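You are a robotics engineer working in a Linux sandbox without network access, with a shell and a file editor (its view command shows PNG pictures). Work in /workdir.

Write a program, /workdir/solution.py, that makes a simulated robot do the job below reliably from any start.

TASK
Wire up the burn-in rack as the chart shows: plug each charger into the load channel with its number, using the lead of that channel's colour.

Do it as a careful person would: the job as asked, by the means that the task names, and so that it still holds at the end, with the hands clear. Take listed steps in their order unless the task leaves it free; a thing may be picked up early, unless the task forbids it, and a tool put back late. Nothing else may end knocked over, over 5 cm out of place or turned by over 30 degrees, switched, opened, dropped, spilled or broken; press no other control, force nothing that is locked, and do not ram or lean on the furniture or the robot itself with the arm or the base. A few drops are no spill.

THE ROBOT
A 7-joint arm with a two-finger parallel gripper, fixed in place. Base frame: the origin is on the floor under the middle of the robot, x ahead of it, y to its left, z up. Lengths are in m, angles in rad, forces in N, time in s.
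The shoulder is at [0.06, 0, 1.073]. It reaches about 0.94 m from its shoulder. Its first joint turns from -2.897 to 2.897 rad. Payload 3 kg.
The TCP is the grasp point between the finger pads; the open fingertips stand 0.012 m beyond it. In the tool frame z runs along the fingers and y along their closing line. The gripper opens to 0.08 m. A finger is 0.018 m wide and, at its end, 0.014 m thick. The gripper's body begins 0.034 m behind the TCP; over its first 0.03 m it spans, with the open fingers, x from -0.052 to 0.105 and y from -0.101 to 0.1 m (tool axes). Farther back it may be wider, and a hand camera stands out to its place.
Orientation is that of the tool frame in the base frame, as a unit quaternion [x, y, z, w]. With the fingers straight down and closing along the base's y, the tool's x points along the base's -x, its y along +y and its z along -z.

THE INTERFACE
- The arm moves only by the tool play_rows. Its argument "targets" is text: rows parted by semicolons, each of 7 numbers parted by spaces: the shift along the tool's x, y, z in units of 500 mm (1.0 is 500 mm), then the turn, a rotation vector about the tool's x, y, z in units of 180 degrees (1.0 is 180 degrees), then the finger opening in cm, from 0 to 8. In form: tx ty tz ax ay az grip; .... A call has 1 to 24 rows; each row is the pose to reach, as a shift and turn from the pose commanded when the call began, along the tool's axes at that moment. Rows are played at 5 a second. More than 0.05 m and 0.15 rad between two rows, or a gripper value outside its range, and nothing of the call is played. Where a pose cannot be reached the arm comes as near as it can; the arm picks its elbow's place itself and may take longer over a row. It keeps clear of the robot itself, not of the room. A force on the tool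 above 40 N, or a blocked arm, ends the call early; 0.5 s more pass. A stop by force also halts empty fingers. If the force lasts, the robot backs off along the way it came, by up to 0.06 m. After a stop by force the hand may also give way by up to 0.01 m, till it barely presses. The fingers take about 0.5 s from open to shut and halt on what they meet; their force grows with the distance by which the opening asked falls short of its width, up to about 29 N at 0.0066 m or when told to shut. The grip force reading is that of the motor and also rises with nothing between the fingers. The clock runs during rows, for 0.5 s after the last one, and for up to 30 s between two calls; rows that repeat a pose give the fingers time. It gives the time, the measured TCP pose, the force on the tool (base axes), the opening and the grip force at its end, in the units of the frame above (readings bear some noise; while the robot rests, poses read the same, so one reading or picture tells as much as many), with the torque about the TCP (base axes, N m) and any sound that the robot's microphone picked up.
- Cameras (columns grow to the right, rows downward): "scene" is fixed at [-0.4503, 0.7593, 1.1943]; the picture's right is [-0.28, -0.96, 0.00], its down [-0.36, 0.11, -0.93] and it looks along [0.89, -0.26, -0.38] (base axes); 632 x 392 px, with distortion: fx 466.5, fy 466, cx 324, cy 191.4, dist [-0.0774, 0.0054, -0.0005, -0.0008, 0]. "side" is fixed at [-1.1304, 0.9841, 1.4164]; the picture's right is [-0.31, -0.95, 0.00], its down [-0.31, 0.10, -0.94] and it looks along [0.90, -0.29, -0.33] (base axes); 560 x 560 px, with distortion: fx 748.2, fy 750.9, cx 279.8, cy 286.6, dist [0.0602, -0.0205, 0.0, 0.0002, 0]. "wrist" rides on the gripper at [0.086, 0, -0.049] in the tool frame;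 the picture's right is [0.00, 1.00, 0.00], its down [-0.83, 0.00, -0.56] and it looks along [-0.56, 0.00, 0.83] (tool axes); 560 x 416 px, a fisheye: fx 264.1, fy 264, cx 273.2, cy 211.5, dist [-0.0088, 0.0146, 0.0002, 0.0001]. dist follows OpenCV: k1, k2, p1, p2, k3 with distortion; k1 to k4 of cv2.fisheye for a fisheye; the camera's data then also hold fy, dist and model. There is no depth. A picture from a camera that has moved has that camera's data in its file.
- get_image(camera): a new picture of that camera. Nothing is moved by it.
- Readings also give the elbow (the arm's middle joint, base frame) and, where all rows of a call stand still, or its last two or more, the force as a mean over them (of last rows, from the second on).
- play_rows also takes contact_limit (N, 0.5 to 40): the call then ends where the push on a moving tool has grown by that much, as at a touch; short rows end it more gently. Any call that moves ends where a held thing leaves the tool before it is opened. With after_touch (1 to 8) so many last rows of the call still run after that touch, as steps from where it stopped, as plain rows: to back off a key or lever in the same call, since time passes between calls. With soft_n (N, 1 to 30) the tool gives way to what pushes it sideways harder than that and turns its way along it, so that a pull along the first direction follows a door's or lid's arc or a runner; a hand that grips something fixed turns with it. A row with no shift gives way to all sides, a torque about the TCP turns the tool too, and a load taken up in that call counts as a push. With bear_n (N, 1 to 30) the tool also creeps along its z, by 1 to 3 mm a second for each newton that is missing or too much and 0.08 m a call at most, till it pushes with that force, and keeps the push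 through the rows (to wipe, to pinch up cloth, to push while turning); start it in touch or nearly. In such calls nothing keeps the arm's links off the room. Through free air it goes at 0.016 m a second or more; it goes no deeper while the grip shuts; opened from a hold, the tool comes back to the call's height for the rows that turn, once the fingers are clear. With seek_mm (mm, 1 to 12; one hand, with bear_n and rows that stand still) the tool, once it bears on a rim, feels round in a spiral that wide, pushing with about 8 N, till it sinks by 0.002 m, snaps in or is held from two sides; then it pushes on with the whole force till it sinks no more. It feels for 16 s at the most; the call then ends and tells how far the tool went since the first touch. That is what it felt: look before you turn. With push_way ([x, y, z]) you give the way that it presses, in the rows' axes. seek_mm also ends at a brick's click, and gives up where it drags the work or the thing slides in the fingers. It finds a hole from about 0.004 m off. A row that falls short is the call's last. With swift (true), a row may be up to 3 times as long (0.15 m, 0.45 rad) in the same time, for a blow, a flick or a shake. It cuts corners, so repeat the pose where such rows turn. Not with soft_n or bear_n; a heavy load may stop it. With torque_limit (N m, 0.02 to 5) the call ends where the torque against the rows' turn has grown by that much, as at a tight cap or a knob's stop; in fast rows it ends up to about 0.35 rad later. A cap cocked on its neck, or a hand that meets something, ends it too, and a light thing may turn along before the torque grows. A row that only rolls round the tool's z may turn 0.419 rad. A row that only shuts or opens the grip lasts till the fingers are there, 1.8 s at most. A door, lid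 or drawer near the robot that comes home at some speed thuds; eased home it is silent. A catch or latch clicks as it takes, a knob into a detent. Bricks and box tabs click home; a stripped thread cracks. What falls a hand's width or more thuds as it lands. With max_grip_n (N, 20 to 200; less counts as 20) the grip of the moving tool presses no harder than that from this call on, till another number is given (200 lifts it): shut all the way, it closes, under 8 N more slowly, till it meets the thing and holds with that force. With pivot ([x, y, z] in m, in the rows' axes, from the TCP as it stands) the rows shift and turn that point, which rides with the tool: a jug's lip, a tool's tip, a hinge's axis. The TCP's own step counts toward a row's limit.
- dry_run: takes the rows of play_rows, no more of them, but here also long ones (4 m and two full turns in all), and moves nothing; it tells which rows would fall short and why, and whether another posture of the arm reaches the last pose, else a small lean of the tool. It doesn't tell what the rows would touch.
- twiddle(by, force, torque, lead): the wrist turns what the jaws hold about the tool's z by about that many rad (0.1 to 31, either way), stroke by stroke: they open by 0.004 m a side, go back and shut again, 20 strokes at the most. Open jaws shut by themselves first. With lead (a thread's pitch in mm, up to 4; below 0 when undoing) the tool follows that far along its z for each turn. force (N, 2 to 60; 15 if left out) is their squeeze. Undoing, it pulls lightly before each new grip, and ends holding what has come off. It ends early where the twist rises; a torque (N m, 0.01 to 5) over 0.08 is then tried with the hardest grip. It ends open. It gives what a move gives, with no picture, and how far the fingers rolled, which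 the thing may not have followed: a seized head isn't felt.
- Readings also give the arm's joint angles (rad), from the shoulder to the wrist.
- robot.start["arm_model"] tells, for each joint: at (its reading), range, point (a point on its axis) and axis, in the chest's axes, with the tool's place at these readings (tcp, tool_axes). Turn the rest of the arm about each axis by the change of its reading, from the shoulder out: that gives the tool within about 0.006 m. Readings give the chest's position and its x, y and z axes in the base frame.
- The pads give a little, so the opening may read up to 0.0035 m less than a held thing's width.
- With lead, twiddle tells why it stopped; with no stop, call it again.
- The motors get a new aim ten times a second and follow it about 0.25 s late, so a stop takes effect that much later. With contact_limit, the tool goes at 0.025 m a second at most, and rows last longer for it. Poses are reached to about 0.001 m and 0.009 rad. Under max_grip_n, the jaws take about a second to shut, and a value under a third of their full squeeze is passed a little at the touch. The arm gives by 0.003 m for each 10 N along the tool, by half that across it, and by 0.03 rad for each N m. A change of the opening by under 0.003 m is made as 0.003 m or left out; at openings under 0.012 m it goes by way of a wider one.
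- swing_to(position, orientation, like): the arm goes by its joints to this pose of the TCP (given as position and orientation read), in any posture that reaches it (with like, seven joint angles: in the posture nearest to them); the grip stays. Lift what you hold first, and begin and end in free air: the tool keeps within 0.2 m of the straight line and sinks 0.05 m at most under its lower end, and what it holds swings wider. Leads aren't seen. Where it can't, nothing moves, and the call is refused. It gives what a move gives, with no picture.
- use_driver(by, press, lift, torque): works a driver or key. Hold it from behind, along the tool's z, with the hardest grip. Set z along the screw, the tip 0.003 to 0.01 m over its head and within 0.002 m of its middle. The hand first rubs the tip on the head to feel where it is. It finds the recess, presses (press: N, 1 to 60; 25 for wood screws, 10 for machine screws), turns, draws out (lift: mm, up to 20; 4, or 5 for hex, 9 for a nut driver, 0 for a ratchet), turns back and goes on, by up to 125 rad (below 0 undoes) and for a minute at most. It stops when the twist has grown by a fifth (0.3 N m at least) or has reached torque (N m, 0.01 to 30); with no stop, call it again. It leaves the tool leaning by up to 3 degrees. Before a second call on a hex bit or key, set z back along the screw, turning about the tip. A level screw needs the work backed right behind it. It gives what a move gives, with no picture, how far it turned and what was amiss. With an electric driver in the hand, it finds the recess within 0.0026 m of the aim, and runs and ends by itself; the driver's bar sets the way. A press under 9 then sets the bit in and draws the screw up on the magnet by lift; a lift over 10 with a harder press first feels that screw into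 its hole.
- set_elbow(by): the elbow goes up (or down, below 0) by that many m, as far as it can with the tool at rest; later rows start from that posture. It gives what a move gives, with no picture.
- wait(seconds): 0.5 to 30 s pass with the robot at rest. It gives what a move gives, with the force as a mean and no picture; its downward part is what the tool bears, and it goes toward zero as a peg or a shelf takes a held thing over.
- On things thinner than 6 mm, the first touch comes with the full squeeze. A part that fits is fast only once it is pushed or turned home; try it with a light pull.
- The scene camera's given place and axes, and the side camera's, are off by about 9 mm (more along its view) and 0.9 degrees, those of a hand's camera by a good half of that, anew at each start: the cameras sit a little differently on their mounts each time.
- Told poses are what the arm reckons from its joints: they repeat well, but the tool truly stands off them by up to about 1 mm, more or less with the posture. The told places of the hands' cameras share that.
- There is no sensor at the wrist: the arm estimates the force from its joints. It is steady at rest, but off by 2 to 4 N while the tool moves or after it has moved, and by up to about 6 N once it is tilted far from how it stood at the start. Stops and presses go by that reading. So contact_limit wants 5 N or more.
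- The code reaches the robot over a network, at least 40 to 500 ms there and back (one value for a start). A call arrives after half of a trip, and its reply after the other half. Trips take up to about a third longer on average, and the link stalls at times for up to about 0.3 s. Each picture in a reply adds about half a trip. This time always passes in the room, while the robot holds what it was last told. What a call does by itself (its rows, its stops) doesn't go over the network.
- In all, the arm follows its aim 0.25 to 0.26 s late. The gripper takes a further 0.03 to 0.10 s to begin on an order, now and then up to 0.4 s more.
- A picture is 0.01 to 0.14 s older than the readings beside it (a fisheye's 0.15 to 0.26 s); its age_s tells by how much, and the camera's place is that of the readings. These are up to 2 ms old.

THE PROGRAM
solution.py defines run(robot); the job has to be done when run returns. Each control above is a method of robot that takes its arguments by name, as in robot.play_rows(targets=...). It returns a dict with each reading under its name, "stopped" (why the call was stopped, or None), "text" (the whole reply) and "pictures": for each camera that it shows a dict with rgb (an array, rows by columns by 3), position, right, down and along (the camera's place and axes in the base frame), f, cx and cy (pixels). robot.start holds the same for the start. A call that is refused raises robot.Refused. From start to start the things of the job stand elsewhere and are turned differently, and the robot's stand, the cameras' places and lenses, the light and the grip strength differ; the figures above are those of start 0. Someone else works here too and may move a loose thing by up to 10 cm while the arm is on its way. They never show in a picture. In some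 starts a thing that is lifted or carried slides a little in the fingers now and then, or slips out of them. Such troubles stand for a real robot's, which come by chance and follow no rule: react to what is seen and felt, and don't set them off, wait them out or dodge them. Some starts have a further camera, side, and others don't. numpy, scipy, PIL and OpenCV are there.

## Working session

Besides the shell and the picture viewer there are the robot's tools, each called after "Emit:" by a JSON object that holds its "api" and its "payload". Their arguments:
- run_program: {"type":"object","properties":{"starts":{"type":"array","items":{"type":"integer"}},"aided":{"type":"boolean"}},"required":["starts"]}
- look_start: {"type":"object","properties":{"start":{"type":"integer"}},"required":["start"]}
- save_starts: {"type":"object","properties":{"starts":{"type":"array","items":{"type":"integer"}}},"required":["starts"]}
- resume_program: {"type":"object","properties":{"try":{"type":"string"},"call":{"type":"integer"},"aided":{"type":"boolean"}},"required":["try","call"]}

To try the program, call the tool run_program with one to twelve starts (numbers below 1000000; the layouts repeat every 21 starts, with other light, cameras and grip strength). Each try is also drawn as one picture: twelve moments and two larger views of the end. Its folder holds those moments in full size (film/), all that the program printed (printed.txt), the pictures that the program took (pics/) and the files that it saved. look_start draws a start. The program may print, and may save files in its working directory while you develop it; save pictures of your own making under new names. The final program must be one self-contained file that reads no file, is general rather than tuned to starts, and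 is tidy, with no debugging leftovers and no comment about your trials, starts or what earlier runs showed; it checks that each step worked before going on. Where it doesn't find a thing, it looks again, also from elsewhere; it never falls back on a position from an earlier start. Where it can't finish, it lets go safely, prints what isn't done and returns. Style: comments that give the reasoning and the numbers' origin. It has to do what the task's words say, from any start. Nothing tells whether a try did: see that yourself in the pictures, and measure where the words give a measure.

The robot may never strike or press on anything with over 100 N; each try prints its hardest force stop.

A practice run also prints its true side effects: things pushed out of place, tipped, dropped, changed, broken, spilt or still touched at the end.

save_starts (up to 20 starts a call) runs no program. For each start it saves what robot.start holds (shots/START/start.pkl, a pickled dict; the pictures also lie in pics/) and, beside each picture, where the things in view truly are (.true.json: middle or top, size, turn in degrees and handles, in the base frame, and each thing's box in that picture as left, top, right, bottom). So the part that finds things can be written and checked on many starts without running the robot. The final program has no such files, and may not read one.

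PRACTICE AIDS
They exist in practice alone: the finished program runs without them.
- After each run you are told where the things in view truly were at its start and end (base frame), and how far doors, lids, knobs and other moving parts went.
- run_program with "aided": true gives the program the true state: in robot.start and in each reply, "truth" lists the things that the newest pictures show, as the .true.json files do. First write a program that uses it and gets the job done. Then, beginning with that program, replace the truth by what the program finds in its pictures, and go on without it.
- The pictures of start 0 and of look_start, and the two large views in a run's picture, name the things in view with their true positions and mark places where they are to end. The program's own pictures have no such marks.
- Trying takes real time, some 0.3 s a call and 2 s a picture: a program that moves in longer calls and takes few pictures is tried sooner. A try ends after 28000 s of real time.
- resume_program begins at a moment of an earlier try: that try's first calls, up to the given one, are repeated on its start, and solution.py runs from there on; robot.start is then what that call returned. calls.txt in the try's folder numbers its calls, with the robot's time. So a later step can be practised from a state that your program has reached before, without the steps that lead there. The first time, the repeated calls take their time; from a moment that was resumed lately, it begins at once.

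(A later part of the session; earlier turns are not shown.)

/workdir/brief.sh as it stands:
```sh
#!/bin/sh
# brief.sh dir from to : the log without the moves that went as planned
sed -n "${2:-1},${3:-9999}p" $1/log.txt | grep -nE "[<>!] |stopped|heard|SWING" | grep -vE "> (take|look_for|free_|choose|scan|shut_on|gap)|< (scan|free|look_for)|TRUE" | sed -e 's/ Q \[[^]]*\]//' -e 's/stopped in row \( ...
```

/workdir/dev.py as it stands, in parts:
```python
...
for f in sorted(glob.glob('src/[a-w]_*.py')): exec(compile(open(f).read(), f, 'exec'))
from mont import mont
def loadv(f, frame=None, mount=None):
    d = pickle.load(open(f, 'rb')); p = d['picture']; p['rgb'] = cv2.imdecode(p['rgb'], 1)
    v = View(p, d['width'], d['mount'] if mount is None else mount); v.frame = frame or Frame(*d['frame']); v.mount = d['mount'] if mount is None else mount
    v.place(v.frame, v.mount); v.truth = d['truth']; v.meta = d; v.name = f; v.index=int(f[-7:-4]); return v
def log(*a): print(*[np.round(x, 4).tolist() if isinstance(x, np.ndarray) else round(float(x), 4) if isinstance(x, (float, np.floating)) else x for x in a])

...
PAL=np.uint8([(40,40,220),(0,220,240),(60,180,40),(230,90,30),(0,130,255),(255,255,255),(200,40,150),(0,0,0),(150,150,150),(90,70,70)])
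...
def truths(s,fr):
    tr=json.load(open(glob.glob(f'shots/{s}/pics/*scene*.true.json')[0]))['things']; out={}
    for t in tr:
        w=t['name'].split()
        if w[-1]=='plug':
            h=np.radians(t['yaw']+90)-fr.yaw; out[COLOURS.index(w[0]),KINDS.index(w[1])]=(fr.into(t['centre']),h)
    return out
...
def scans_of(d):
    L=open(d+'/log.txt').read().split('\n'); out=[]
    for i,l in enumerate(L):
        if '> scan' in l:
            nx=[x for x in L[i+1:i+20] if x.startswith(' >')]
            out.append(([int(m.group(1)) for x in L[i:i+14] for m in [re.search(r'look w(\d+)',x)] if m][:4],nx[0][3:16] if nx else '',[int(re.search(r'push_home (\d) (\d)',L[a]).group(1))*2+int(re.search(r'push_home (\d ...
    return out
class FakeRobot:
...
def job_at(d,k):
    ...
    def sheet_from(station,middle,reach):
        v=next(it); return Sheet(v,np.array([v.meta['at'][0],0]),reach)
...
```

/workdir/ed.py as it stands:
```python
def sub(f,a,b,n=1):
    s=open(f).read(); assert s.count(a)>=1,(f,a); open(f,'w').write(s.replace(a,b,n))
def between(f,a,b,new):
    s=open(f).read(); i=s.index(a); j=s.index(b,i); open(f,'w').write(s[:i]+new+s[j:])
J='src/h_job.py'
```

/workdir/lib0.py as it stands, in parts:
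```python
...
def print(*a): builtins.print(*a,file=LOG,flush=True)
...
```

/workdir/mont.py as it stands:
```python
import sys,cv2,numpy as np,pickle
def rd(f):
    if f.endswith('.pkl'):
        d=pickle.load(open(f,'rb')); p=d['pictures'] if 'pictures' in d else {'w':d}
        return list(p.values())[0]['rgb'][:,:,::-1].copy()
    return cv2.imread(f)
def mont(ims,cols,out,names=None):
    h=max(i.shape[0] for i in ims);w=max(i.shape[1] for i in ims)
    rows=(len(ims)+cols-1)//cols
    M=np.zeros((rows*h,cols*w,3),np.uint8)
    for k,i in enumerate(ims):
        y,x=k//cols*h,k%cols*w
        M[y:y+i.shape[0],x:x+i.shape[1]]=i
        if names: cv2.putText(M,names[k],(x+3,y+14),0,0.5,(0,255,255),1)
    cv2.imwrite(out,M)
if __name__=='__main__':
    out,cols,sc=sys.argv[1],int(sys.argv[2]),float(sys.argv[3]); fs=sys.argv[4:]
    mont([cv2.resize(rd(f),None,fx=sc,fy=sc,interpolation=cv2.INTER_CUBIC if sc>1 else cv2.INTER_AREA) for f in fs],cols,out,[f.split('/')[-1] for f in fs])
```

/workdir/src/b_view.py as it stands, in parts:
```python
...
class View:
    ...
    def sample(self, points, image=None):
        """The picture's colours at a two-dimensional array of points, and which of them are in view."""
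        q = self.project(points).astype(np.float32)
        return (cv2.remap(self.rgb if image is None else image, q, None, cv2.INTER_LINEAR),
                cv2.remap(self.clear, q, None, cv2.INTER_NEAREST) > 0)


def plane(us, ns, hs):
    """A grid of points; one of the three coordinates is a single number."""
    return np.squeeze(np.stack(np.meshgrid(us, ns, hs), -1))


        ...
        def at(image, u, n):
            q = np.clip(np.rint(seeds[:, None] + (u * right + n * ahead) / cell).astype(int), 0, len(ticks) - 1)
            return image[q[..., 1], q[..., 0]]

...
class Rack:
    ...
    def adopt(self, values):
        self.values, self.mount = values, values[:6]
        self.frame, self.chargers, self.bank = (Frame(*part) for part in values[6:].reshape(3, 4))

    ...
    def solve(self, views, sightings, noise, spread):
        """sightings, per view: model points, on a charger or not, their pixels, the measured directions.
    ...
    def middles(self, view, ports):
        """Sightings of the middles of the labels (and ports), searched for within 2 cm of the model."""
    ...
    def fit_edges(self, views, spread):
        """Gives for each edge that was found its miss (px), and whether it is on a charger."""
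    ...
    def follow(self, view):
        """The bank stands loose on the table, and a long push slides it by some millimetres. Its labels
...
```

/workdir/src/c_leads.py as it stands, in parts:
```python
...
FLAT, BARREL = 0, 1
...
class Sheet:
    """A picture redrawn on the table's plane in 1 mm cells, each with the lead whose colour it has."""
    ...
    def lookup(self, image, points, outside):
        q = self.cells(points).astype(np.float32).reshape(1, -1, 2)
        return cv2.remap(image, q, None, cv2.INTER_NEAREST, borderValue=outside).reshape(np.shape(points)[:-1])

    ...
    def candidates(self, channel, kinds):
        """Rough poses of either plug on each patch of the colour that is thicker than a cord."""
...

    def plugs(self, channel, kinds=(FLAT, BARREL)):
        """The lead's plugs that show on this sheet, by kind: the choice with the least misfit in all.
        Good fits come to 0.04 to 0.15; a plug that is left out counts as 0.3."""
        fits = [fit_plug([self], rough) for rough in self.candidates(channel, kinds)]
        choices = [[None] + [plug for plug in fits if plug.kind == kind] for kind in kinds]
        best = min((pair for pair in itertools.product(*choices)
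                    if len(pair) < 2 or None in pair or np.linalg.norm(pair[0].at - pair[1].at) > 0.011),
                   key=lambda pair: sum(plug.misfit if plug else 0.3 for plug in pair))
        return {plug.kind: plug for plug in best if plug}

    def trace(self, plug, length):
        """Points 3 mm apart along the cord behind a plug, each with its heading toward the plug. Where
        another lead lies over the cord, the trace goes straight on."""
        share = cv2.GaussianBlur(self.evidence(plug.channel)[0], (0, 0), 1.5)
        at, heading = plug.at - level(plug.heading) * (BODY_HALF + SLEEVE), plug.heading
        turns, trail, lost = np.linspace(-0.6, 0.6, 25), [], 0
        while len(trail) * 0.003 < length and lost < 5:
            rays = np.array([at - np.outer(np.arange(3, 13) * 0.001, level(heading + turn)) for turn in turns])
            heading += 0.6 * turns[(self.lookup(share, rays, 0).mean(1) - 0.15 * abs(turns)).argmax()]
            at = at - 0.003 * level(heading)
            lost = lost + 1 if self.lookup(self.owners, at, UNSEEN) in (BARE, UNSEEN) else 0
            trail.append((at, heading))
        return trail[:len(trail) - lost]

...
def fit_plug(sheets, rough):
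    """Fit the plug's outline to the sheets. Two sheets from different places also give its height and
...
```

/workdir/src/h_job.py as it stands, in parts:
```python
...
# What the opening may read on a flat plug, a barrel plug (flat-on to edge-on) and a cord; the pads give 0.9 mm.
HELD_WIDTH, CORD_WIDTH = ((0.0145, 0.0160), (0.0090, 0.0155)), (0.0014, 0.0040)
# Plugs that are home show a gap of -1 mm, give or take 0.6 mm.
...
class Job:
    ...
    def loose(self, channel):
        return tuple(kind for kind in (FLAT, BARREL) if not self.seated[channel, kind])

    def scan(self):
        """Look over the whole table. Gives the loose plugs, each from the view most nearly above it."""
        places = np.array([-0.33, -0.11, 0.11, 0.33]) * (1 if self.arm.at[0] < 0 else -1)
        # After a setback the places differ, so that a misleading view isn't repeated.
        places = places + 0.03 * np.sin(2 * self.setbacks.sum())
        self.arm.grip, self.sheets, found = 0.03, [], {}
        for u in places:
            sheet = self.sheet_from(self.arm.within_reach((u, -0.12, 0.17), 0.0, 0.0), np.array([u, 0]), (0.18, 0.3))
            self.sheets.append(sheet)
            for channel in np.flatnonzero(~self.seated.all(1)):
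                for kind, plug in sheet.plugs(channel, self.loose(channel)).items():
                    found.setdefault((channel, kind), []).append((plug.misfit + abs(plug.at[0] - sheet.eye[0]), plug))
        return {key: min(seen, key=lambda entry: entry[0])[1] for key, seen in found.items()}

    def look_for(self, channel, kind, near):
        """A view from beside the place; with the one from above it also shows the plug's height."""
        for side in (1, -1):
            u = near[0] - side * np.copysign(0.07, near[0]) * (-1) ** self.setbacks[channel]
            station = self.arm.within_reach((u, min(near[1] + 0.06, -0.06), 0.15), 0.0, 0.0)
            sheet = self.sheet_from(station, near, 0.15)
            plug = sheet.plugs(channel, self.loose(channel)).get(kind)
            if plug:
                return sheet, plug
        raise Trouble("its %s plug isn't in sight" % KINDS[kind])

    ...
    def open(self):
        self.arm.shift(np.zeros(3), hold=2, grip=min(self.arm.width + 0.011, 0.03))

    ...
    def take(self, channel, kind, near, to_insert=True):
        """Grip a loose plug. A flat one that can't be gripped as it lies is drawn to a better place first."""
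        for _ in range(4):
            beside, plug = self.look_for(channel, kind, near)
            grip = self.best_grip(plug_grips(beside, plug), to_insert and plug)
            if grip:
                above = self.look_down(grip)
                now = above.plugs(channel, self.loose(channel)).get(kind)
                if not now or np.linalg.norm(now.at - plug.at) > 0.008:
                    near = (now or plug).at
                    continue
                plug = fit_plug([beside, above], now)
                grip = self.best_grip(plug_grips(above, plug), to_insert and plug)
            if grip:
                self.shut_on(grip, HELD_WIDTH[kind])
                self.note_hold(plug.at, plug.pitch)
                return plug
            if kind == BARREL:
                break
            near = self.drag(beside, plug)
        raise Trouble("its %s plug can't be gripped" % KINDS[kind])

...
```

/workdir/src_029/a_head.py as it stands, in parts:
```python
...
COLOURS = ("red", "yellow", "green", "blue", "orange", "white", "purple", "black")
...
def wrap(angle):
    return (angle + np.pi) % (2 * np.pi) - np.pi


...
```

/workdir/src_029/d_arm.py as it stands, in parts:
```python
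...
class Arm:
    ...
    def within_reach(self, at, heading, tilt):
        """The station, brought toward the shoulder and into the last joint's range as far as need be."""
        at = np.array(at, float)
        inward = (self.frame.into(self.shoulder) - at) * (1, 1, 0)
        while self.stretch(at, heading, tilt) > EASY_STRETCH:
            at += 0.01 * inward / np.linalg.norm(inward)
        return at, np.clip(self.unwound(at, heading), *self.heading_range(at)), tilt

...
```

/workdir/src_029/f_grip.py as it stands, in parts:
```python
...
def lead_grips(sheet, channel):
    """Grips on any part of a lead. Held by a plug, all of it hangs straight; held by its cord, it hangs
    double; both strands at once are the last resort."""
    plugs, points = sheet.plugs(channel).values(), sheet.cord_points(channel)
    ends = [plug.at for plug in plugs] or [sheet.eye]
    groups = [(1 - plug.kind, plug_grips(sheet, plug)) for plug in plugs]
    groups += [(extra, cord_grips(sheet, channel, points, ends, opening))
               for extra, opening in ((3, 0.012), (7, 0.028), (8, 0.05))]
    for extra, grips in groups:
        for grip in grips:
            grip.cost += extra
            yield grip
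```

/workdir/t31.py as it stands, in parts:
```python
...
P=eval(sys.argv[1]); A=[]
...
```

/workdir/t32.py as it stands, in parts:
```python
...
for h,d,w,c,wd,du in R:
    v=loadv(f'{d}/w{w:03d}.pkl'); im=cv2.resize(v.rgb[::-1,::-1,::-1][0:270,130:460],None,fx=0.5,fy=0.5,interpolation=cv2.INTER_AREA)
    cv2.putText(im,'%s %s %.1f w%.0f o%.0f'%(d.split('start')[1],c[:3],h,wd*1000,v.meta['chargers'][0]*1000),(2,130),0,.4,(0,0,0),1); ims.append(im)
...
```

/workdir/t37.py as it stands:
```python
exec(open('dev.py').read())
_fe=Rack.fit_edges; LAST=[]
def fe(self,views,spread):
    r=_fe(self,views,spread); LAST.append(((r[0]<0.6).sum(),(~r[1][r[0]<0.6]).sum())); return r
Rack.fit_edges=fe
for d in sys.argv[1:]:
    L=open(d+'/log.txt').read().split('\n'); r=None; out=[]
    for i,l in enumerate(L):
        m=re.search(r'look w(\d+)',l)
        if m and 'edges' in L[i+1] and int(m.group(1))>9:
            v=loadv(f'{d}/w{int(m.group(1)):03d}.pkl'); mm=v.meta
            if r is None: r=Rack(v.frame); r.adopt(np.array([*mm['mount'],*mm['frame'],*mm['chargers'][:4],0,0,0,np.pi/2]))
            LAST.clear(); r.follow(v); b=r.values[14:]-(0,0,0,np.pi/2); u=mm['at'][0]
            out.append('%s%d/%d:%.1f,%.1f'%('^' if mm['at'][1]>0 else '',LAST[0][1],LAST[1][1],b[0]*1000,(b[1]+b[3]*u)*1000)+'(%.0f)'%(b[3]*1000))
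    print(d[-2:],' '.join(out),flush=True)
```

```bash
cd /workdir; python3 - <<'E'
exec(open('/workdir/ed.py').read())
B='src/b_view.py'
between(B,'    def follow(self, view):','        met, values = max','''    def follow(self, view):
        """The bank stands loose on the table, and a long push slides it back by some millimetres. Its labels
        show that, but one that is half hidden misleads: so the edges are fitted from the labels and from
        several slides, and the fit that meets the most of them is kept."""
        before, fits = self.values, []
        self.solve([view], [self.middles(view, False)], 2.0, self.FOLLOWING)
        for start in [self.values] + [before + np.r_[np.zeros(15), slide, 0, 0] for slide in (0, 0.0035, 0.007)]:
            self.adopt(start)
            fits.append(((self.fit_edges([view], self.FOLLOWING)[0] < 0.6).sum(), self.values))
''')
E
sed -i "s/out.append('%s%d\/%d:/out.append('%s%s:/; s/LAST\[0\]\[1\],LAST\[1\]\[1\]/'\/'.join(str(x[1]) for x in LAST)/" t37.py; time python3 t37.py runs/029_start57 runs/029_start61; n=$(grep -n "^ *#197 " runs/029_start54/log.txt | cut -d: -f1); sed -n "$((n-14)),$((n+3))p" runs/029_start54/log.txt | sed -e 's/ Q \[[^]]*\]//' | cut -c1-260; W=130 ./brief.sh runs/029_start60 | grep -n "" | sed -n '/TROUBLE shut_on the fingers didn/,$p' | grep -vE "TOUCH|snap|push_home|plug_flat|plug_barrel" | cut -d: -f2- | head -70
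```

```text
57 90/90/90/34:0.1,0.3(3) 80/56/81/80:0.6,9.2(22) ^77/76/52/27:0.6,8.5(17) 80/80/80/36:0.7,9.0(22) ^71/69/51/30:0.5,8.8(18) 81/81/81/32:1.1,8.7(21) ^86/87/68/48:0.8,1.4(16) ^127/127/94/68:0.9,3.8(20) ^127/122/90/71:0.6,5.5(20) ^75/78/58/38:0.7,8.3(20) 104/104/104/43:0.7,7.5(17) ^80/82/66/54:1.1,7.8(21) 92/92/92/39:1.0,1.3(15) 97/97/97/33:1.0,0.7(17) ^74/74/56/58:0.6,2.0(15) 119/120/119/50:0.5,2.1(17) ^92/98/73/59:0.6,3.1(15) 139/138/138/57:1.2,3.8(8) ^119/124/86/59:0.7,3.9(17) 124/125/124/50:0.6,6.5(16) ^108/107/85/71:0.9,6.8(20) 150/150/150/67:0.7,4.5(17) ^121/131/97/63:0.6,4.7(17) 122/122/123/64:1.1,6.2(7) ^125/100/83/60:0.7,5.5(18) ^66/79/64/54:-0.0,2.6(4) ^115/105/97/64:0.7,3.9(14) ^118/117/88/87:0.8,6.1(19) ^86/89/56/29:0.5,8.2(17)
61 39/96/96/44:-0.3,0.2(4) 34/83/84/82:0.1,6.2(18) ^92/91/61/51:0.7,5.6(10) 25/107/110/45:0.2,4.8(12) ^98/100/67/69:0.4,4.8(14) 62/161/161/77:0.4,3.5(12) ^138/141/89/92:0.4,3.2(13) 33/138/136/54:0.3,3.9(13) ^127/128/82/71:0.6,4.2(14) 140/140/141/63:0.7,2.3(14) ^114/115/78/53:0.6,2.4(12) 157/159/159/63:0.6,2.7(14) ^129/130/91/86:0.6,3.2(11) 28/96/94/40:0.7,1.8(12) ^83/80/66/43:1.0,1.7(11) 45/90/88/43:0.8,0.9(11) ^71/71/57/42:0.9,1.0(12) 43/78/78/49:0.7,0.7(10) ^77/79/53/51:0.7,1.7(9) ^84/80/60/39:0.5,1.9(8) ^130/133/84/78:0.6,3.3(10) ^121/120/88/72:0.5,4.0(12) ^84/87/62/53:0.4,5.4(11)
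     > look_for 1 0 [-0.3155, -0.0893, 0.0045] 
       #190 t351 17 at [-245.3, -58.6, 148.8] miss 1.9 h-0.00 t-0.00 q7 0.48 F [1.1, 0.7, 0.8] w 0.03 
       look w049 [-0.2457, -0.0583, 0.1487] t 350.6
     < look_for ['S', 'P(yellow flat [-0.3156, -0.0893, 0.0045] h0.30 p0.00 r0.00 m0.05)']
     #192 t353 7 at [-313.4, -93.4, 85.1] miss 0.9 h0.29 t0.10 q7 0.34 F [0.4, -1.0, 1.7] w 0.03 
     look w050 [-0.3138, -0.093, 0.0853] t 353.3
     > shut_on G([-0.3144, -0.0932, 0.0138] h0.29 t0.10 o0.0280 f0.0010 c0.06) [0.0145, 0.016] 
       #194 t355 3 at [-314.3, -93.7, 27.6] miss 0.6 h0.29 t0.10 q7 0.33 F [1.0, 0.4, 1.7] w 0.0271 
       #195 t357 8 at [-314.3, -93.1, 14.6] miss 0.7 h0.29 t0.10 q7 0.33 F [0.2, -0.4, 2.3] w 0.0271 {'contact_limit': 12}
       #196 t359 3 at [-314.6, -93.0, 14.7] miss 0.3 h0.30 t0.10 q7 0.32 F [-0.1, -0.5, 2.5] w 0.0151 
   < take P(yellow flat [-0.3157, -0.0892, 0.0045] h0.29 p0.03 r0.00 m0.02)
   > plug_flat 1 
     > free_landing 1 
     < free_landing [[-0.175, -0.177, 0.0], 0.0]
     #197 t360 15 at [-315.0, -99.2, 94.1] miss 267.7 h0.25 t0.10 q7 0.38 F [0.3, 1.0, -1.0] w 0.0  stopped in row 5: the held thing left the tool; the commanded pose is now the measured one
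   ! TROUBLE plug_flat the hand was stopped, or lost what it held
 > let_go 
   #198 t362 3 at [-315.1, -99.1, 94.2] miss 0.1 h0.25 t0.10 q7 0.38 F [0.5, 0.4, -0.7] w 0.0109 
546:     ! TROUBLE shut_on the fingers didn't get down
547: > let_go 
566: > wire 5 [-0.0727, -0.1145, 0.0045] 
578:     ! TROUBLE shut_on the fingers shut to 0.0202 m
579: > let_go 
592: > lay_anew 5 
593:   > seize 5 
597:     < choose G([-0.0703, -0.1117, 0.0138] h0.10 t0.10 o0.0280 f0.0010 c1.00)
602:   > lay_out 5 
609:     > put_down [0.22, -0.13, 0.04] -1.5708 
633: > wire 0 [-0.1337, -0.1241, 0.0045] 
645:   < take P(red flat [-0.1336, -0.124, 0.0046] h-0.29 p-0.00 r0.00 m0.03)
655:       #357 t647 24 at [-217.1, 75.5, 121.0] miss 4.9 h0.01 t0.10 q7 0.41 F [-0.3, -18.0, 1.9] w 0.0153 {'contact_limit': 24} 
674:       < take P(red barrel [-0.2558, -0.178, 0.0057] h3.09 p-0.01 r0.09 m0.03)
683:         #376 t684 24 at [-217.1, -18.1, 39.1] miss 4.1 h0.00 t0.10 q7 0.54 F [0.7, -18.0, 3.3] w 0.0103 {'contact_limit': 24}
695:       < gap -0.001
697: SWING [0.0, -0.1504, 0.3099] [0.31, -0.13, 0.02, 2.27, 0.0, 1.0, -0.45] None .1 | joint angles: [0.311, -0.127, 0.023, 2.272,
714: > wire 3 [-0.2207, -0.13, 0.0045] 
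726:   < take P(blue flat [-0.2211, -0.1297, 0.0044] h0.35 p-0.02 r0.00 m0.03)
736:       #407 t737 24 at [-30.5, 68.3, 120.0] miss 12.3 h0.00 t0.12 q7 -0.27 F [-1.1, -2.4, -1.9] w 0.0149 {'contact_limit': 24}
743:       #414 t768 6 at [-31.0, 76.2, 122.9] miss 4.7 h0.02 t0.11 q7 -0.26 F [-2.3, -9.5, -1.2] w 0.0149 {'seek_mm': 8, 'bear_n'
761:       < take P(blue barrel [-0.1222, -0.1787, 0.0047] h2.84 p-0.01 r-0.05 m0.03)
770:         #432 t803 24 at [-30.8, -18.3, 40.0] miss 5.6 h0.01 t0.10 q7 -0.52 F [-3.7, -18.0, 3.7] w 0.0103 {'contact_limit': 24
782:       < gap -0.0005
797: > wire 1 [-0.3758, 0.0769, 0.0045] 
809:   < take P(yellow flat [-0.3761, 0.0774, 0.0043] h-0.24 p0.00 r0.00 m0.02)
819:       #461 t855 24 at [-154.9, 76.1, 121.8] miss 4.9 h0.01 t0.09 q7 -0.28 F [-2.1, -19.3, 4.6] w 0.0153 {'contact_limit': 24}
838:       < take P(yellow barrel [-0.227, -0.1756, 0.0054] h2.89 p-0.02 r-0.05 m0.03)
847:         #480 t890 24 at [-154.9, -22.5, 39.5] miss 9.7 h0.00 t0.12 q7 -0.63 F [-1.1, -2.4, 2.1] w 0.0103 {'contact_limit': 24
850:         #483 t901 6 at [-154.5, -17.4, 42.6] miss 7.1 h0.02 t0.04 q7 -0.56 F [-2.4, -8.9, -0.0] w 0.0103 {'seek_mm': 4, 'bear
861:       < gap -0.0015
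863: SWING [-0.0002, -0.1501, 0.31] [0.32, -0.13, 0.01, 2.27, 0.0, 0.99, -0.46] None ngles: [0.323, -0.127, 0.01, 2.274, 0.002, 0.
876: > wire 5 [0.2279, -0.137, 0.0045] 
883:     ! TROUBLE look_for its flat plug isn't in sight
884: > let_go 
899: > wire 5 [0.2267, -0.1371, 0.0045] 
906:     ! TROUBLE look_for its flat plug isn't in sight
907: > let_go 
920: > lay_anew 5 
921:   > seize 5 
925:     < choose G([0.2233, -0.1376, 0.0138] h-1.57 t0.10 o0.0243 f0.0010 c0.05)
930:   > lay_out 5 
937:     > put_down [-0.12, -0.13, 0.04] 1.5708 
955: > wire 5 [-0.1299, -0.1428, 0.0045] 
962:     ! TROUBLE look_for its flat plug isn't in sight
963: > let_go 
978: > wire 5 [-0.13, -0.1425, 0.0045] 
985:     ! TROUBLE look_for its flat plug isn't in sight
986: > let_go 
999: > lay_anew 5 
1000:   > seize 5 
1004:     < choose G([-0.1281, -0.1452, 0.0138] h0.68 t0.10 o0.0280 f0.0010 c1.01)
1009:   > lay_out 5 
1016:     > put_down [0.12, -0.13, 0.04] -1.5708 
1032: > lay_anew 5 
1033:   > seize 5 
1037:     < choose G([-0.1114, -0.1454, 0.0138] h1.95 t0.10 o0.0230 f0.0010 c0.02)
1042:   > lay_out 5 
1049:     > put_down [-0.12, -0.13, 0.04] 1.5708 
1056: SWING [0.0003, -0.1503, 0.3101] [0.28, -0.13, 0.04, 2.27, 0.01, 1.0, -0.46] None joint angles: [0.284, -0.126, 0.045, 2.271,
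1069: > wire 5 [0.0855, -0.1604, 0.0045] 
1091:   < take P(white flat [0.0881, -0.1637, 0.0059] h-2.55 p-0.41 r0.00 m0.11)
1105:       #649 t1195 6 at [93.5, 74.3, 114.5] miss 1.0 h0.02 t0.43 q7 -1.12 F [-3.3, -9.4, -2.1] w 0.0153 {'seek_mm': 4, 'bear_n
1107:       #651 t1198 5 at [93.3, 79.0, 115.7] miss 4.5 h-0.00 t0.38 q7 -1.00 F [-5.7, -19.1, 1.2] w 0.0153 {'bear_n': 24} heard:
1125:       < take P(white barrel [0.1315, -0.1811, 0.0048] h-2.61 p-0.11 r0.06 m0.05)
1137:         #672 t1237 6 at [92.9, -16.5, 39.1] miss 1.9 h0.00 t0.09 q7 -0.90 F [-2.9, -12.9, 0.3] w 0.0103 {'seek_mm': 4, 'bear
1148:       < gap 0.0
1149: > inspect 
1154:   < gap -0.0015
1156:   < gap -0.0015
real	0m10.155s
user	0m9.852s
sys	0m0.247s
```

```bash
cd /workdir; sed -n '876,883p;955,962p;1032,1037p' runs/029_start60/log.txt | grep -E "look w|wire|choose" | cut -c1-120; sed -n '530,578p' runs/029_start60/log.txt | grep -E "look w|wire|choose|< look_for|shut_on|#" | cut -c1-150 | tail -22; python3 - <<'E'
exec(open('/workdir/dev.py').read())
d='runs/029_start60'; L=open(d+'/log.txt').read().split('\n')
def looks(a,b): return [int(m.group(1)) for x in L[a:b] for m in [re.search(r'look w(\d+)',x)] if m]
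ims=[]
for ws,c in ((looks(876,883),(0.228,-0.137)),(looks(955,962),(-0.13,-0.143)),(looks(535,546)[-2:],(-0.07,-0.112))):
  for w in ws:
    v=loadv(f'{d}/w{w:03d}.pkl'); c3=np.array([*c,0.005]); G=c3+plane(np.arange(-45,45,.33),np.arange(45,-45,-.33),0)*.001
    s=Sheet(v,c3,0.15); im=v.sample(G)[0][:,:,::-1].copy(); cv2.putText(im,str(w),(3,15),0,.5,(0,255,255),1)
    ims.append(np.vstack([im,PAL[s.lookup(s.owners,G,9)]]))
    print(w,[(p.kind,p.at.round(3),round(p.heading,2),round(p.misfit,2)) for p in [fit_plug([s],r) for r in s.candidates(5,(0,1))]])
mont(ims,6,'v/a.png')
E
```

```text
 > wire 5 [0.2279, -0.137, 0.0045] 
       look w118 [0.2977, -0.0767, 0.1503] t 926.9
       look w119 [0.1579, -0.0783, 0.1493] t 929.0
 > wire 5 [-0.1299, -0.1428, 0.0045] 
       look w135 [-0.0599, -0.0816, 0.1506] t 1006.8
       look w136 [-0.2001, -0.0826, 0.1503] t 1008.9
     > choose - ['S', 'S', 'S', 'S'] 
       look w152 [-0.1098, -0.145, 0.0857] t 1088.3
     < choose G([-0.1114, -0.1454, 0.0138] h1.95 t0.10 o0.0230 f0.0010 c0.02)
     ! TROUBLE shut_on the fingers didn't get down
   #296 t527 3 at [-72.2, -113.0, 18.3] miss 0.1 h0.03 t-0.00 q7 -0.12 F [-0.7, 0.4, 1.5] w 0.0302  Q [0.27, 0.52, 0.18, 2.33, -0.29, 0.32]
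   #297 t528 3 at [-71.8, -113.8, 77.5] miss 1.2 h0.03 t-0.00 q7 -0.17 F [-0.8, -1.3, -1.9] w 0.0302  Q [0.22, 0.36, 0.25, 2.37, -0.21, 0.43]
   #298 t530 10 at [-303.2, -119.6, 170.5] miss 0.8 h0.00 t0.00 q7 0.22 F [-0.2, -0.7, -0.4] w 0.0302  Q [0.44, 0.09, 0.52, 2.44, -0.07, 0.62]
   look w073 [-0.3029, -0.1195, 0.1704] t 530.3
   #300 t534 8 at [-82.5, -121.2, 170.0] miss 1.3 h-0.00 t0.00 q7 -0.24 F [-1.6, 0.8, -1.7] w 0.0302  Q [0.19, 0.1, 0.31, 2.41, -0.05, 0.63]
   look w074 [-0.0825, -0.1212, 0.17] t 533.6
   #302 t537 8 at [137.1, -119.5, 171.1] miss 1.2 h0.00 t-0.01 q7 -0.58 F [-1.0, 0.3, -1.0] w 0.0302  Q [-0.01, 0.35, 0.16, 2.04, -0.09, 0.76]
   look w075 [0.1374, -0.1198, 0.1711] t 537.3
   #304 t540 8 at [356.8, -120.1, 169.8] miss 0.5 h0.00 t0.00 q7 -0.84 F [-1.1, -0.0, -0.5] w 0.0302  Q [-0.16, 0.8, 0.09, 1.28, -0.08, 1.06]
   look w076 [0.3574, -0.1201, 0.1696] t 540.1
 > wire 5 [-0.0727, -0.1145, 0.0045] 
       #306 t544 15 at [-143.4, -58.4, 149.3] miss 1.9 h0.00 t0.00 q7 -0.04 F [0.5, -0.9, -1.0] w 0.0302  Q [0.35, 0.27, 0.3, 2.24, -0.14, 0.64]
       look w077 [-0.143, -0.0586, 0.1492] t 544.1
     < look_for ['S', 'P(white flat [-0.0721, -0.1145, 0.0045] h0.20 p0.00 r0.00 m0.09)']
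     #308 t547 7 at [-71.8, -118.7, 85.3] miss 0.3 h-0.16 t0.10 q7 -0.04 F [-0.1, 0.2, -0.1] w 0.0302  Q [0.27, 0.31, 0.19, 2.46, -0.15, 0.28]
     look w078 [-0.0716, -0.1185, 0.0855] t 546.6
     > shut_on G([-0.0718, -0.1171, 0.013] h-0.18 t0.00 o0.0359 f0.0010 c1.13) [0.0145, 0.016] 
       #310 t548 3 at [-72.3, -116.5, 27.3] miss 0.8 h-0.18 t0.00 q7 0.03 F [0.1, 0.2, -1.4] w 0.0363  Q [0.33, 0.48, 0.13, 2.35, -0.2, 0.31]
       #311 t551 9 at [-72.0, -117.8, 12.6] miss 0.8 h-0.17 t-0.00 q7 0.04 F [-0.5, -0.2, -0.3] w 0.0363 {'contact_limit': 12} Q [0.35, 0.52, 0.11, 2.
       #312 t557 3 at [-72.0, -117.8, 12.8] miss 0.2 h-0.17 t-0.00 q7 0.04 F [-0.5, -0.5, 1.1] w 0.0202  Q [0.35, 0.52, 0.11, 2.34, -0.22, 0.29]
     ! TROUBLE shut_on the fingers shut to 0.0202 mTraceback (most recent call last):
  File "<stdin>", line 9, in <module>
  File "src/c_leads.py", line 128, in lookup
    return cv2.remap(image, q, None, cv2.INTER_NEAREST, borderValue=outside).reshape(np.shape(points)[:-1])
           ~~~~~~~~~^^^^^^^^^^^^^^^^^^^^^^^^^^^^^^^^^^^^^^^^^^^^^^^^^^^^^^^^
cv2.error: OpenCV(4.12.0) /io/opencv/modules/imgproc/src/imgwarp.cpp:1713: error: (-215:Assertion failed) dst.cols < SHRT_MAX && dst.rows < SHRT_MAX && src.cols < SHRT_MAX && src.rows < SHRT_MAX in function 'remap'
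```

View /workdir/v/a.png

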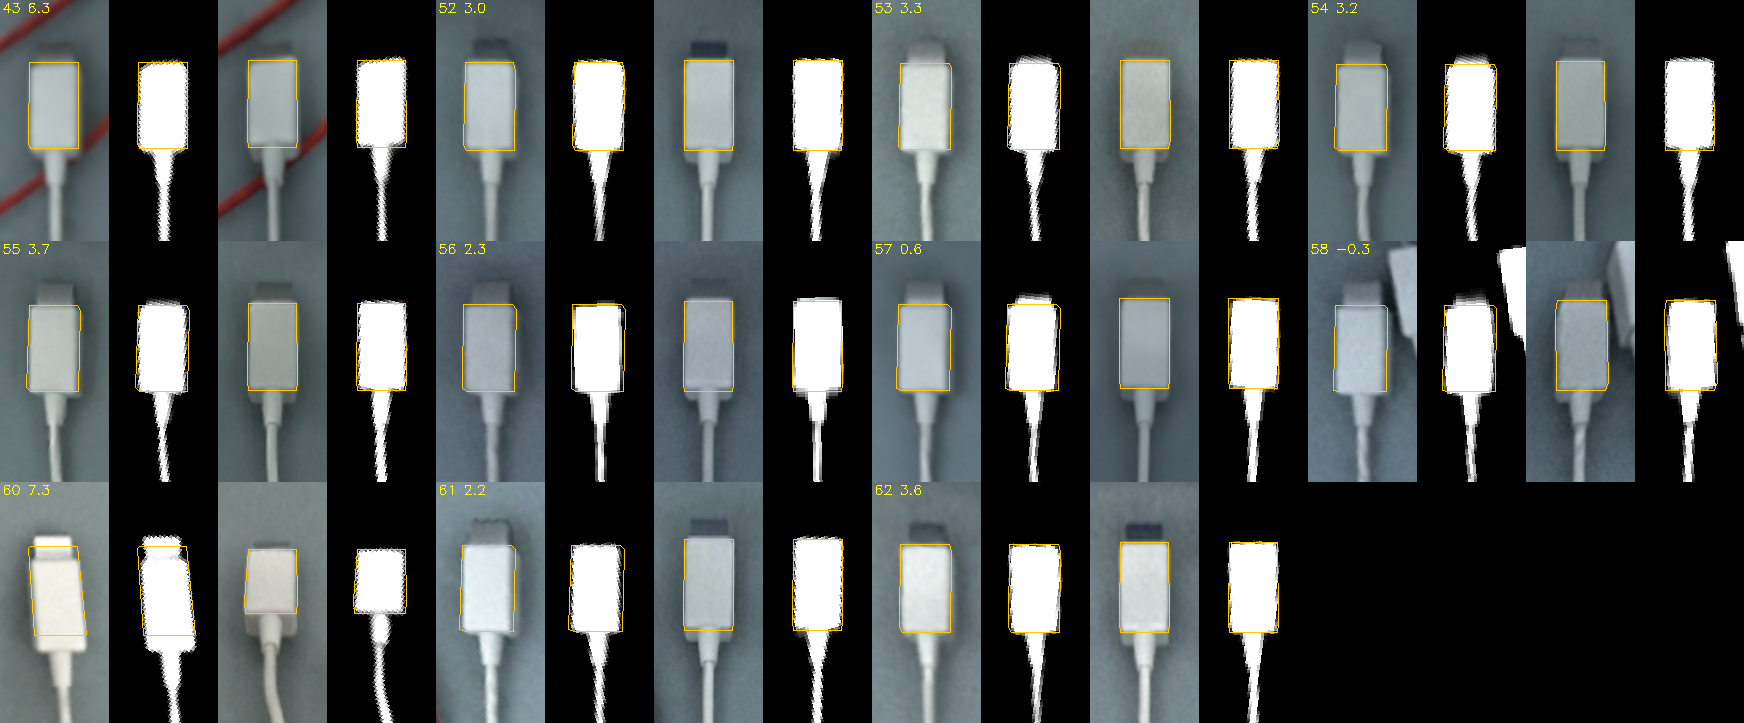

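```bash
cd /workdir; cat > t38.py <<'E'
# t38.py dir channel w:u:n ...
exec(open('/workdir/dev.py').read())
ims=[]
for a in sys.argv[1:]:
    if a.startswith('runs'): d=a; continue
    if ':' not in a: ch=int(a); continue
    w,u,n=a.split(':'); w=int(w)
    v=loadv(f'{d}/w{w:03d}.pkl'); c3=np.array([float(u),float(n),0.005]); G=c3+plane(np.arange(-45,45,.5),np.arange(45,-45,-.5),0)*.001
    s=Sheet(v,c3,0.15); im=v.sample(G)[0][:,:,::-1].copy(); cv2.putText(im,str(w),(3,15),0,.5,(0,255,255),1)
    ims.append(cv2.resize(np.vstack([im,PAL[s.lookup(s.owners,G,9)]]),None,fx=1.3,fy=1.3))
    print(w,[(p.kind,p.at.round(3).tolist(),round(p.heading,2),round(p.misfit,2)) for p in [fit_plug([s],r) for r in s.candidates(ch,(0,1))]])
mont(ims,min(len(ims),7),'v/a.png')
E
python3 t38.py runs/029_start60 5 118:0.228:-0.137 119:0.228:-0.137 135:-0.13:-0.143 136:-0.13:-0.143 152:-0.11:-0.145 77:-0.07:-0.112 78:-0.07:-0.112
```

```text
118 [(0, [0.221, -0.137, 0.004], np.float64(-1.61), np.float64(0.11)), (0, [0.212, -0.135, 0.004], np.float64(1.3), np.float64(0.35)), (1, [0.222, -0.137, 0.007], np.float64(-1.61), np.float64(0.06)), (1, [0.222, -0.137, 0.007], np.float64(-1.61), np.float64(0.12))]
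119 [(0, [0.225, -0.138, 0.004], np.float64(-1.61), np.float64(0.1)), (0, [0.22, -0.138, 0.004], np.float64(1.69), np.float64(0.3)), (1, [0.224, -0.138, 0.007], np.float64(-1.61), np.float64(0.07)), (1, [0.219, -0.138, 0.007], np.float64(1.65), np.float64(0.3))]
135 [(0, [-0.13, -0.143, 0.004], np.float64(0.65), np.float64(0.05)), (0, [-0.126, -0.148, 0.004], np.float64(-2.66), np.float64(0.28)), (1, [-0.128, -0.144, 0.007], np.float64(0.65), np.float64(0.07)), (1, [-0.123, -0.149, 0.007], np.float64(-2.26), np.float64(0.38))]
136 [(0, [-0.129, -0.143, 0.004], np.float64(0.74), np.float64(0.06)), (0, [-0.123, -0.15, 0.004], np.float64(-2.31), np.float64(0.34)), (1, [-0.13, -0.144, 0.008], np.float64(0.75), np.float64(0.05)), (1, [-0.124, -0.15, 0.007], np.float64(-2.31), np.float64(0.39))]
152 [(0, [-0.116, -0.147, 0.004], np.float64(1.93), np.float64(0.28)), (1, [-0.114, -0.146, 0.006], np.float64(1.94), np.float64(0.1)), (1, [-0.104, -0.142, 0.006], np.float64(-1.25), np.float64(0.38))]
77 [(0, [-0.073, -0.115, 0.004], np.float64(0.22), np.float64(0.07)), (0, [-0.072, -0.119, 0.004], np.float64(-2.92), np.float64(0.29)), (1, [-0.074, -0.115, 0.007], np.float64(0.22), np.float64(0.07)), (1, [-0.073, -0.122, 0.007], np.float64(-3.12), np.float64(0.34)), (0, [-0.036, -0.04, 0.004], np.float64(0.23), np.float64(0.23)), (1, [-0.038, -0.044, 0.006], np.float64(0.3), np.float64(0.13)), (1, [-0.035, -0.053, 0.006], np.float64(-2.99), np.float64(0.23))]
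78 [(0, [-0.073, -0.115, 0.004], np.float64(0.21), np.float64(0.07)), (0, [-0.072, -0.119, 0.004], np.float64(-2.94), np.float64(0.28)), (1, [-0.073, -0.118, 0.007], np.float64(0.22), np.float64(0.07)), (1, [-0.072, -0.122, 0.007], np.float64(-2.92), np.float64(0.27)), (0, [-0.038, -0.042, 0.004], np.float64(0.31), np.float64(0.21)), (0, [-0.036, -0.051, 0.004], np.float64(-3.13), np.float64(0.34)), (1, [-0.036, -0.052, 0.006], np.float64(-2.95), np.float64(0.29)), (1, [-0.038, -0.043, 0.006], np.float64(0.31), np.float64(0.14))]
```

View /workdir/v/a.png

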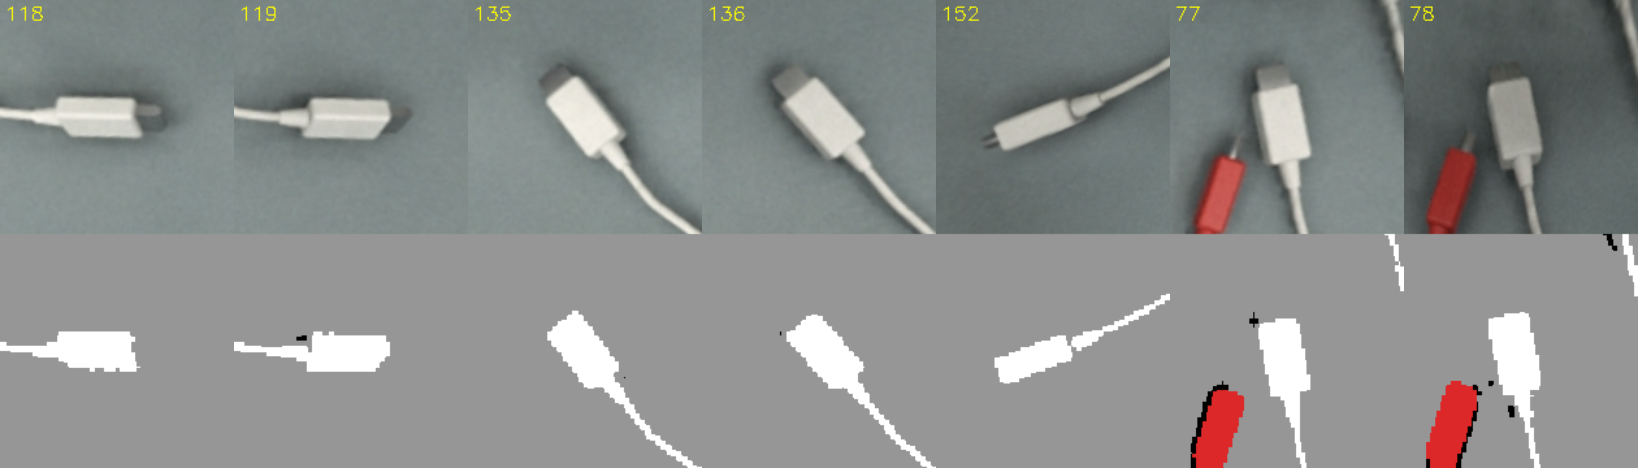

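```bash
cd /workdir; grep -h -A4 "> shut_on G.*\[0.0014, " runs/02[3-9]_*/log.txt | grep -E "shut_on G| 3 at" | awk '/shut_on G/{if(w)print g,w; g=$7" "$8" "$9; w=""} / 3 at/{for(i=1;i<=NF;i++) if($i=="w") w=$(i+1)} END{print g,w}' | sort -k2,2 -k4,4n | awk '{printf "%s %s:%s | ", $1,$2,$4} END{print ""}' | fold -w 200; for s in 59 53 55; do echo == $s; grep -nE "^ > |TROUBLE|> drag|< choose|< look_for|< take" runs/029_start$s/log.txt | grep -vE "> scan|> let_go" | grep -B3 -A1 TROUBLE | cut -c1-140; done
```

```text
t0.10 o0.0120:0.001 | t0.10 o0.0120:0.0014 | t0.10 o0.0120:0.0014 | t0.10 o0.0120:0.0015 | t0.40 o0.0120:0.0016 | t0.10 o0.0120:0.002 | t0.10 o0.0120:0.002 | t0.10 o0.0120:0.0021 | t0.10 o0.0120:0.002
1 | t0.10 o0.0120:0.0021 | t0.40 o0.0120:0.0021 | t0.10 o0.0120:0.0023 | t0.10 o0.0120:0.0023 | t0.10 o0.0120:0.0024 | t0.10 o0.0120:0.0025 | t0.10 o0.0120:0.0027 | t0.10 o0.0120:0.0035 | t0.10 o0.023
0:0.0084 | t0.10 o0.0230:0.0101 | t0.10 o0.0230:0.0103 | t0.10 o0.0231:0.0104 | t0.10 o0.0232:0.0085 | t0.10 o0.0232:0.0087 | t0.10 o0.0233:0.0085 | t0.10 o0.0233:0.0101 | t0.10 o0.0236:0.0101 | t0.10
 o0.0243:0.0086 | t0.10 o0.0255:0.01 | t0.10 o0.0280:0.0152 | t0.10 o0.0280:0.0153 | t0.10 o0.0280:0.0153 | 
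== 59
305: > move_aside 5 [-0.0837, -0.0694, 0.0045] 
310:     < look_for ['S', 'P(white flat [-0.0863, -0.0706, 0.0045] h-0.82 p0.00 r0.00 m0.22)']
311:     > drag S P(white flat [-0.0863, -0.0706, 0.0045] h-0.82 p0.00 r0.00 m0.22) 
315:       ! TROUBLE choose there is no room to grip its lead
329: > free_landing 2 
--
341: > move_aside 5 [-0.0836, -0.0691, 0.0045] 
346:     < look_for ['S', 'P(white flat [-0.0832, -0.0703, 0.0045] h-0.82 p0.00 r0.00 m0.27)']
347:     > drag S P(white flat [-0.0832, -0.0703, 0.0045] h-0.82 p0.00 r0.00 m0.27) 
349:       ! TROUBLE choose there is no room to grip its lead
363: > lay_anew 5 
368:     < choose G([-0.1972, -0.2042, 0.0132] h2.45 t0.10 o0.0120 f0.0004 c6.27)
373:     ! TROUBLE shut_on the fingers shut to 0.0000 m
387: > free_landing 2 
--
645:   < take P(black flat [0.0942, -0.0661, 0.0035] h-0.02 p-0.01 r0.00 m0.03)
666:         < look_for ['S', 'P(black barrel [0.2057, -0.175, 0.0076] h-2.88 p0.00 r0.73 m0.08)']
675:       < take P(black barrel [0.2072, -0.1739, 0.0063] h-2.85 p0.08 r0.51 m0.10)
703:     ! TROUBLE plug_barrel its barrel plug didn't go in
718: > plug_barrel 7 [0.2051, -0.1497, 0.0074] 
--
979: > free_landing 5 
981: > wire 5 [-0.123, -0.1182, 0.0045] 
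986:     < look_for ['S', 'P(white flat [-0.1244, -0.1197, 0.0045] h1.88 p0.00 r0.00 m0.05)']
993:     ! TROUBLE shut_on the fingers shut to 0.0171 m
1007: > free_landing 5 
1009: > wire 5 [-0.1226, -0.1178, 0.0045] 
1014:     < look_for ['S', 'P(white flat [-0.121, -0.119, 0.0045] h1.84 p0.00 r0.00 m0.05)']
1021:     ! TROUBLE shut_on the fingers shut to 0.0171 m
1035: > lay_anew 5 
== 53
437: > wire 7 [0.0662, -0.1514, 0.0045] 
442:     < look_for ['S', 'P(black flat [0.0653, -0.1517, 0.0045] h-0.14 p0.00 r0.00 m0.12)']
443:     > drag S P(black flat [0.0653, -0.1517, 0.0045] h-0.14 p0.00 r0.00 m0.12) 
445:       ! TROUBLE choose there is no room to grip its lead
459: > free_landing 2 
--
480:     < look_for ['S', 'P(black flat [0.0661, -0.1514, 0.0045] h-0.16 p0.00 r0.00 m0.13)']
483:     > drag S P(black flat [0.0662, -0.1521, 0.0052] h-0.18 p0.08 r0.00 m0.09) 
487:       < choose G([0.0521, -0.2331, 0.0132] h-0.18 t0.10 o0.0120 f0.0004 c1.38)
492:       ! TROUBLE shut_on the fingers shut to 0.0014 m
506: > lay_anew 7 
== 55
737:     < look_for ['S', 'P(purple flat [0.3313, -0.0602, 0.0045] h0.09 p0.00 r0.00 m0.05)']
738:     > drag S P(purple flat [0.3313, -0.0602, 0.0045] h0.09 p0.00 r0.00 m0.05) 
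742:       < choose G([0.3348, -0.1002, 0.0132] h0.09 t0.10 o0.0120 f0.0004 c0.66)
747:       ! TROUBLE shut_on the fingers shut to 0.0010 m
761: > free_landing 6 
--
768:     < look_for ['S', 'P(purple flat [0.3316, -0.0604, 0.0045] h0.09 p0.00 r0.00 m0.05)']
769:     > drag S P(purple flat [0.3316, -0.0604, 0.0045] h0.09 p0.00 r0.00 m0.05) 
773:       < choose G([0.3346, -0.1004, 0.0132] h0.03 t0.10 o0.0120 f0.0004 c0.66)
778:       ! TROUBLE shut_on the fingers shut to 0.0014 m
792: > lay_anew 6 
```

```bash
cd /workdir; python3 - <<'E'
exec(open('/workdir/ed.py').read())
C='src/c_leads.py'
between(C,'    def plugs(self, channel, kinds=(FLAT, BARREL)):','    def trace(self','''    def fits(self, channel, kinds=(FLAT, BARREL)):
        return [fit_plug([self], rough) for rough in self.candidates(channel, kinds)]

''')
s=open(C).read().rstrip('\n')+'''


def best_pair(fits, cost=lambda plug: plug.misfit):
    """A lead's plugs by kind: of these fits, at most one of each kind and one to a patch, with the least
    cost in all. A good fit has a misfit under 0.15; a plug that is left out counts as 0.3."""
    choices = [[None] + [plug for plug in fits if plug.kind == kind] for kind in (FLAT, BARREL)]
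    best = min((pair for pair in itertools.product(*choices)
                if None in pair or np.linalg.norm(pair[0].at - pair[1].at) > 0.011),
               key=lambda pair: sum(cost(plug) if plug else 0.3 for plug in pair))
    return {plug.kind: plug for plug in best if plug}


'''
open(C,'w').write(s)
sub('src/f_grip.py','plugs, points = sheet.plugs(channel).values(),','plugs, points = best_pair(sheet.fits(channel)).values(),')
sub(J,'(0.0014, 0.0040)','(0.0007, 0.0040)')
between(J,'        self.arm.grip, self.sheets, found = 0.03, [], {}','    def look_for(self','''        self.arm.grip, found = 0.03, {}
        self.sheets = [self.sheet_from(self.arm.within_reach((u, -0.12, 0.17), 0.0, 0.0), np.array([u, 0]), (0.18, 0.3))
                       for u in places]
        for channel in np.flatnonzero(~self.seated.all(1)):
            costs = {plug: plug.misfit + 0.3 * abs(plug.at[0] - sheet.eye[0])
                     for sheet in self.sheets for plug in sheet.fits(channel, self.loose(channel))}
            found.update({(channel, kind): plug for kind, plug in best_pair(costs, costs.get).items()})
        return found

    def pick_out(self, sheet, channel, kind):
        """The plug on a close view, or None. A barrel plug on edge is as wide as a flat one, and the lead's
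        other end may not be in view to tell them apart: so the kind that is expected has an allowance."""
        fits = sheet.fits(channel, self.loose(channel))
        return best_pair(fits, lambda plug: plug.misfit - 0.04 * (plug.kind == kind)).get(kind)

''')
sub(J,'plug = sheet.plugs(channel, self.loose(channel)).get(kind)','plug = self.pick_out(sheet, channel, kind)')
sub(J,'now = above.plugs(channel, self.loose(channel)).get(kind)','now = self.pick_out(above, channel, kind)')
sub(J,'"""Look over the whole table. Gives the loose plugs, each from the view most nearly above it."""','"""Look over the whole table. Gives the loose plugs, by choice from the views most nearly above them."""')
sub('dev.py','from mont import mont','from mont import mont\nSheet.plugs=lambda s,c,k=(0,1): best_pair(s.fits(c,k))')
E
cat > t39.py <<'E'
exec(open('dev.py').read())
import collections
tot=collections.Counter()
for d in sys.argv[1:]:
    job=job_at(d,0); t0=time.process_time(); P=job.scan(); dt=time.process_time()-t0
    T=truths(int(d.split('start')[1])%21,job.arm.frame); bad=[]
    for key,(at,h) in T.items():
        p=P.get(key)
        if p is None: bad.append((COLOURS[key[0]],key[1],'missing')); continue
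        e=np.linalg.norm((p.at-at)[:2]); 
        if e>0.008 or abs(wrap(p.heading-h))>0.4: bad.append((COLOURS[key[0]],key[1],round(e*1000),round(float(wrap(p.heading-h)),1),round(float(p.misfit),2)))
    print(d[-2:],len(P),len(T),'%.1fs'%dt,bad,[k for k in itertools.product(range(8),(0,1)) if k not in P],flush=True)
E
python3 t39.py runs/029_*  runs/022_start2[3-9] runs/022_start3*
```

```text
43 16 10 6.4s [] []
52 16 10 8.5s [] []
53 16 10 6.0s [] []
54 15 10 5.9s [] [(6, 0)]
55 16 10 8.0s [] []
56 16 10 8.6s [] []
57 16 10 7.1s [] []
58 16 10 8.4s [] []
59 16 10 7.0s [] []
60 15 10 6.9s [('yellow', 0, 'missing')] [(1, 0)]
61 16 10 8.0s [] []
62 16 10 7.6s [] []
23 16 10 7.9s [] []
24 16 10 8.0s [] []
25 16 10 5.8s [] []
26 16 10 7.9s [] []
27 16 10 7.7s [] []
28 16 10 7.1s [] []
29 16 10 5.9s [] []
30 16 10 8.1s [] []
31 16 10 9.0s [] []
32 16 10 6.7s [] []
```

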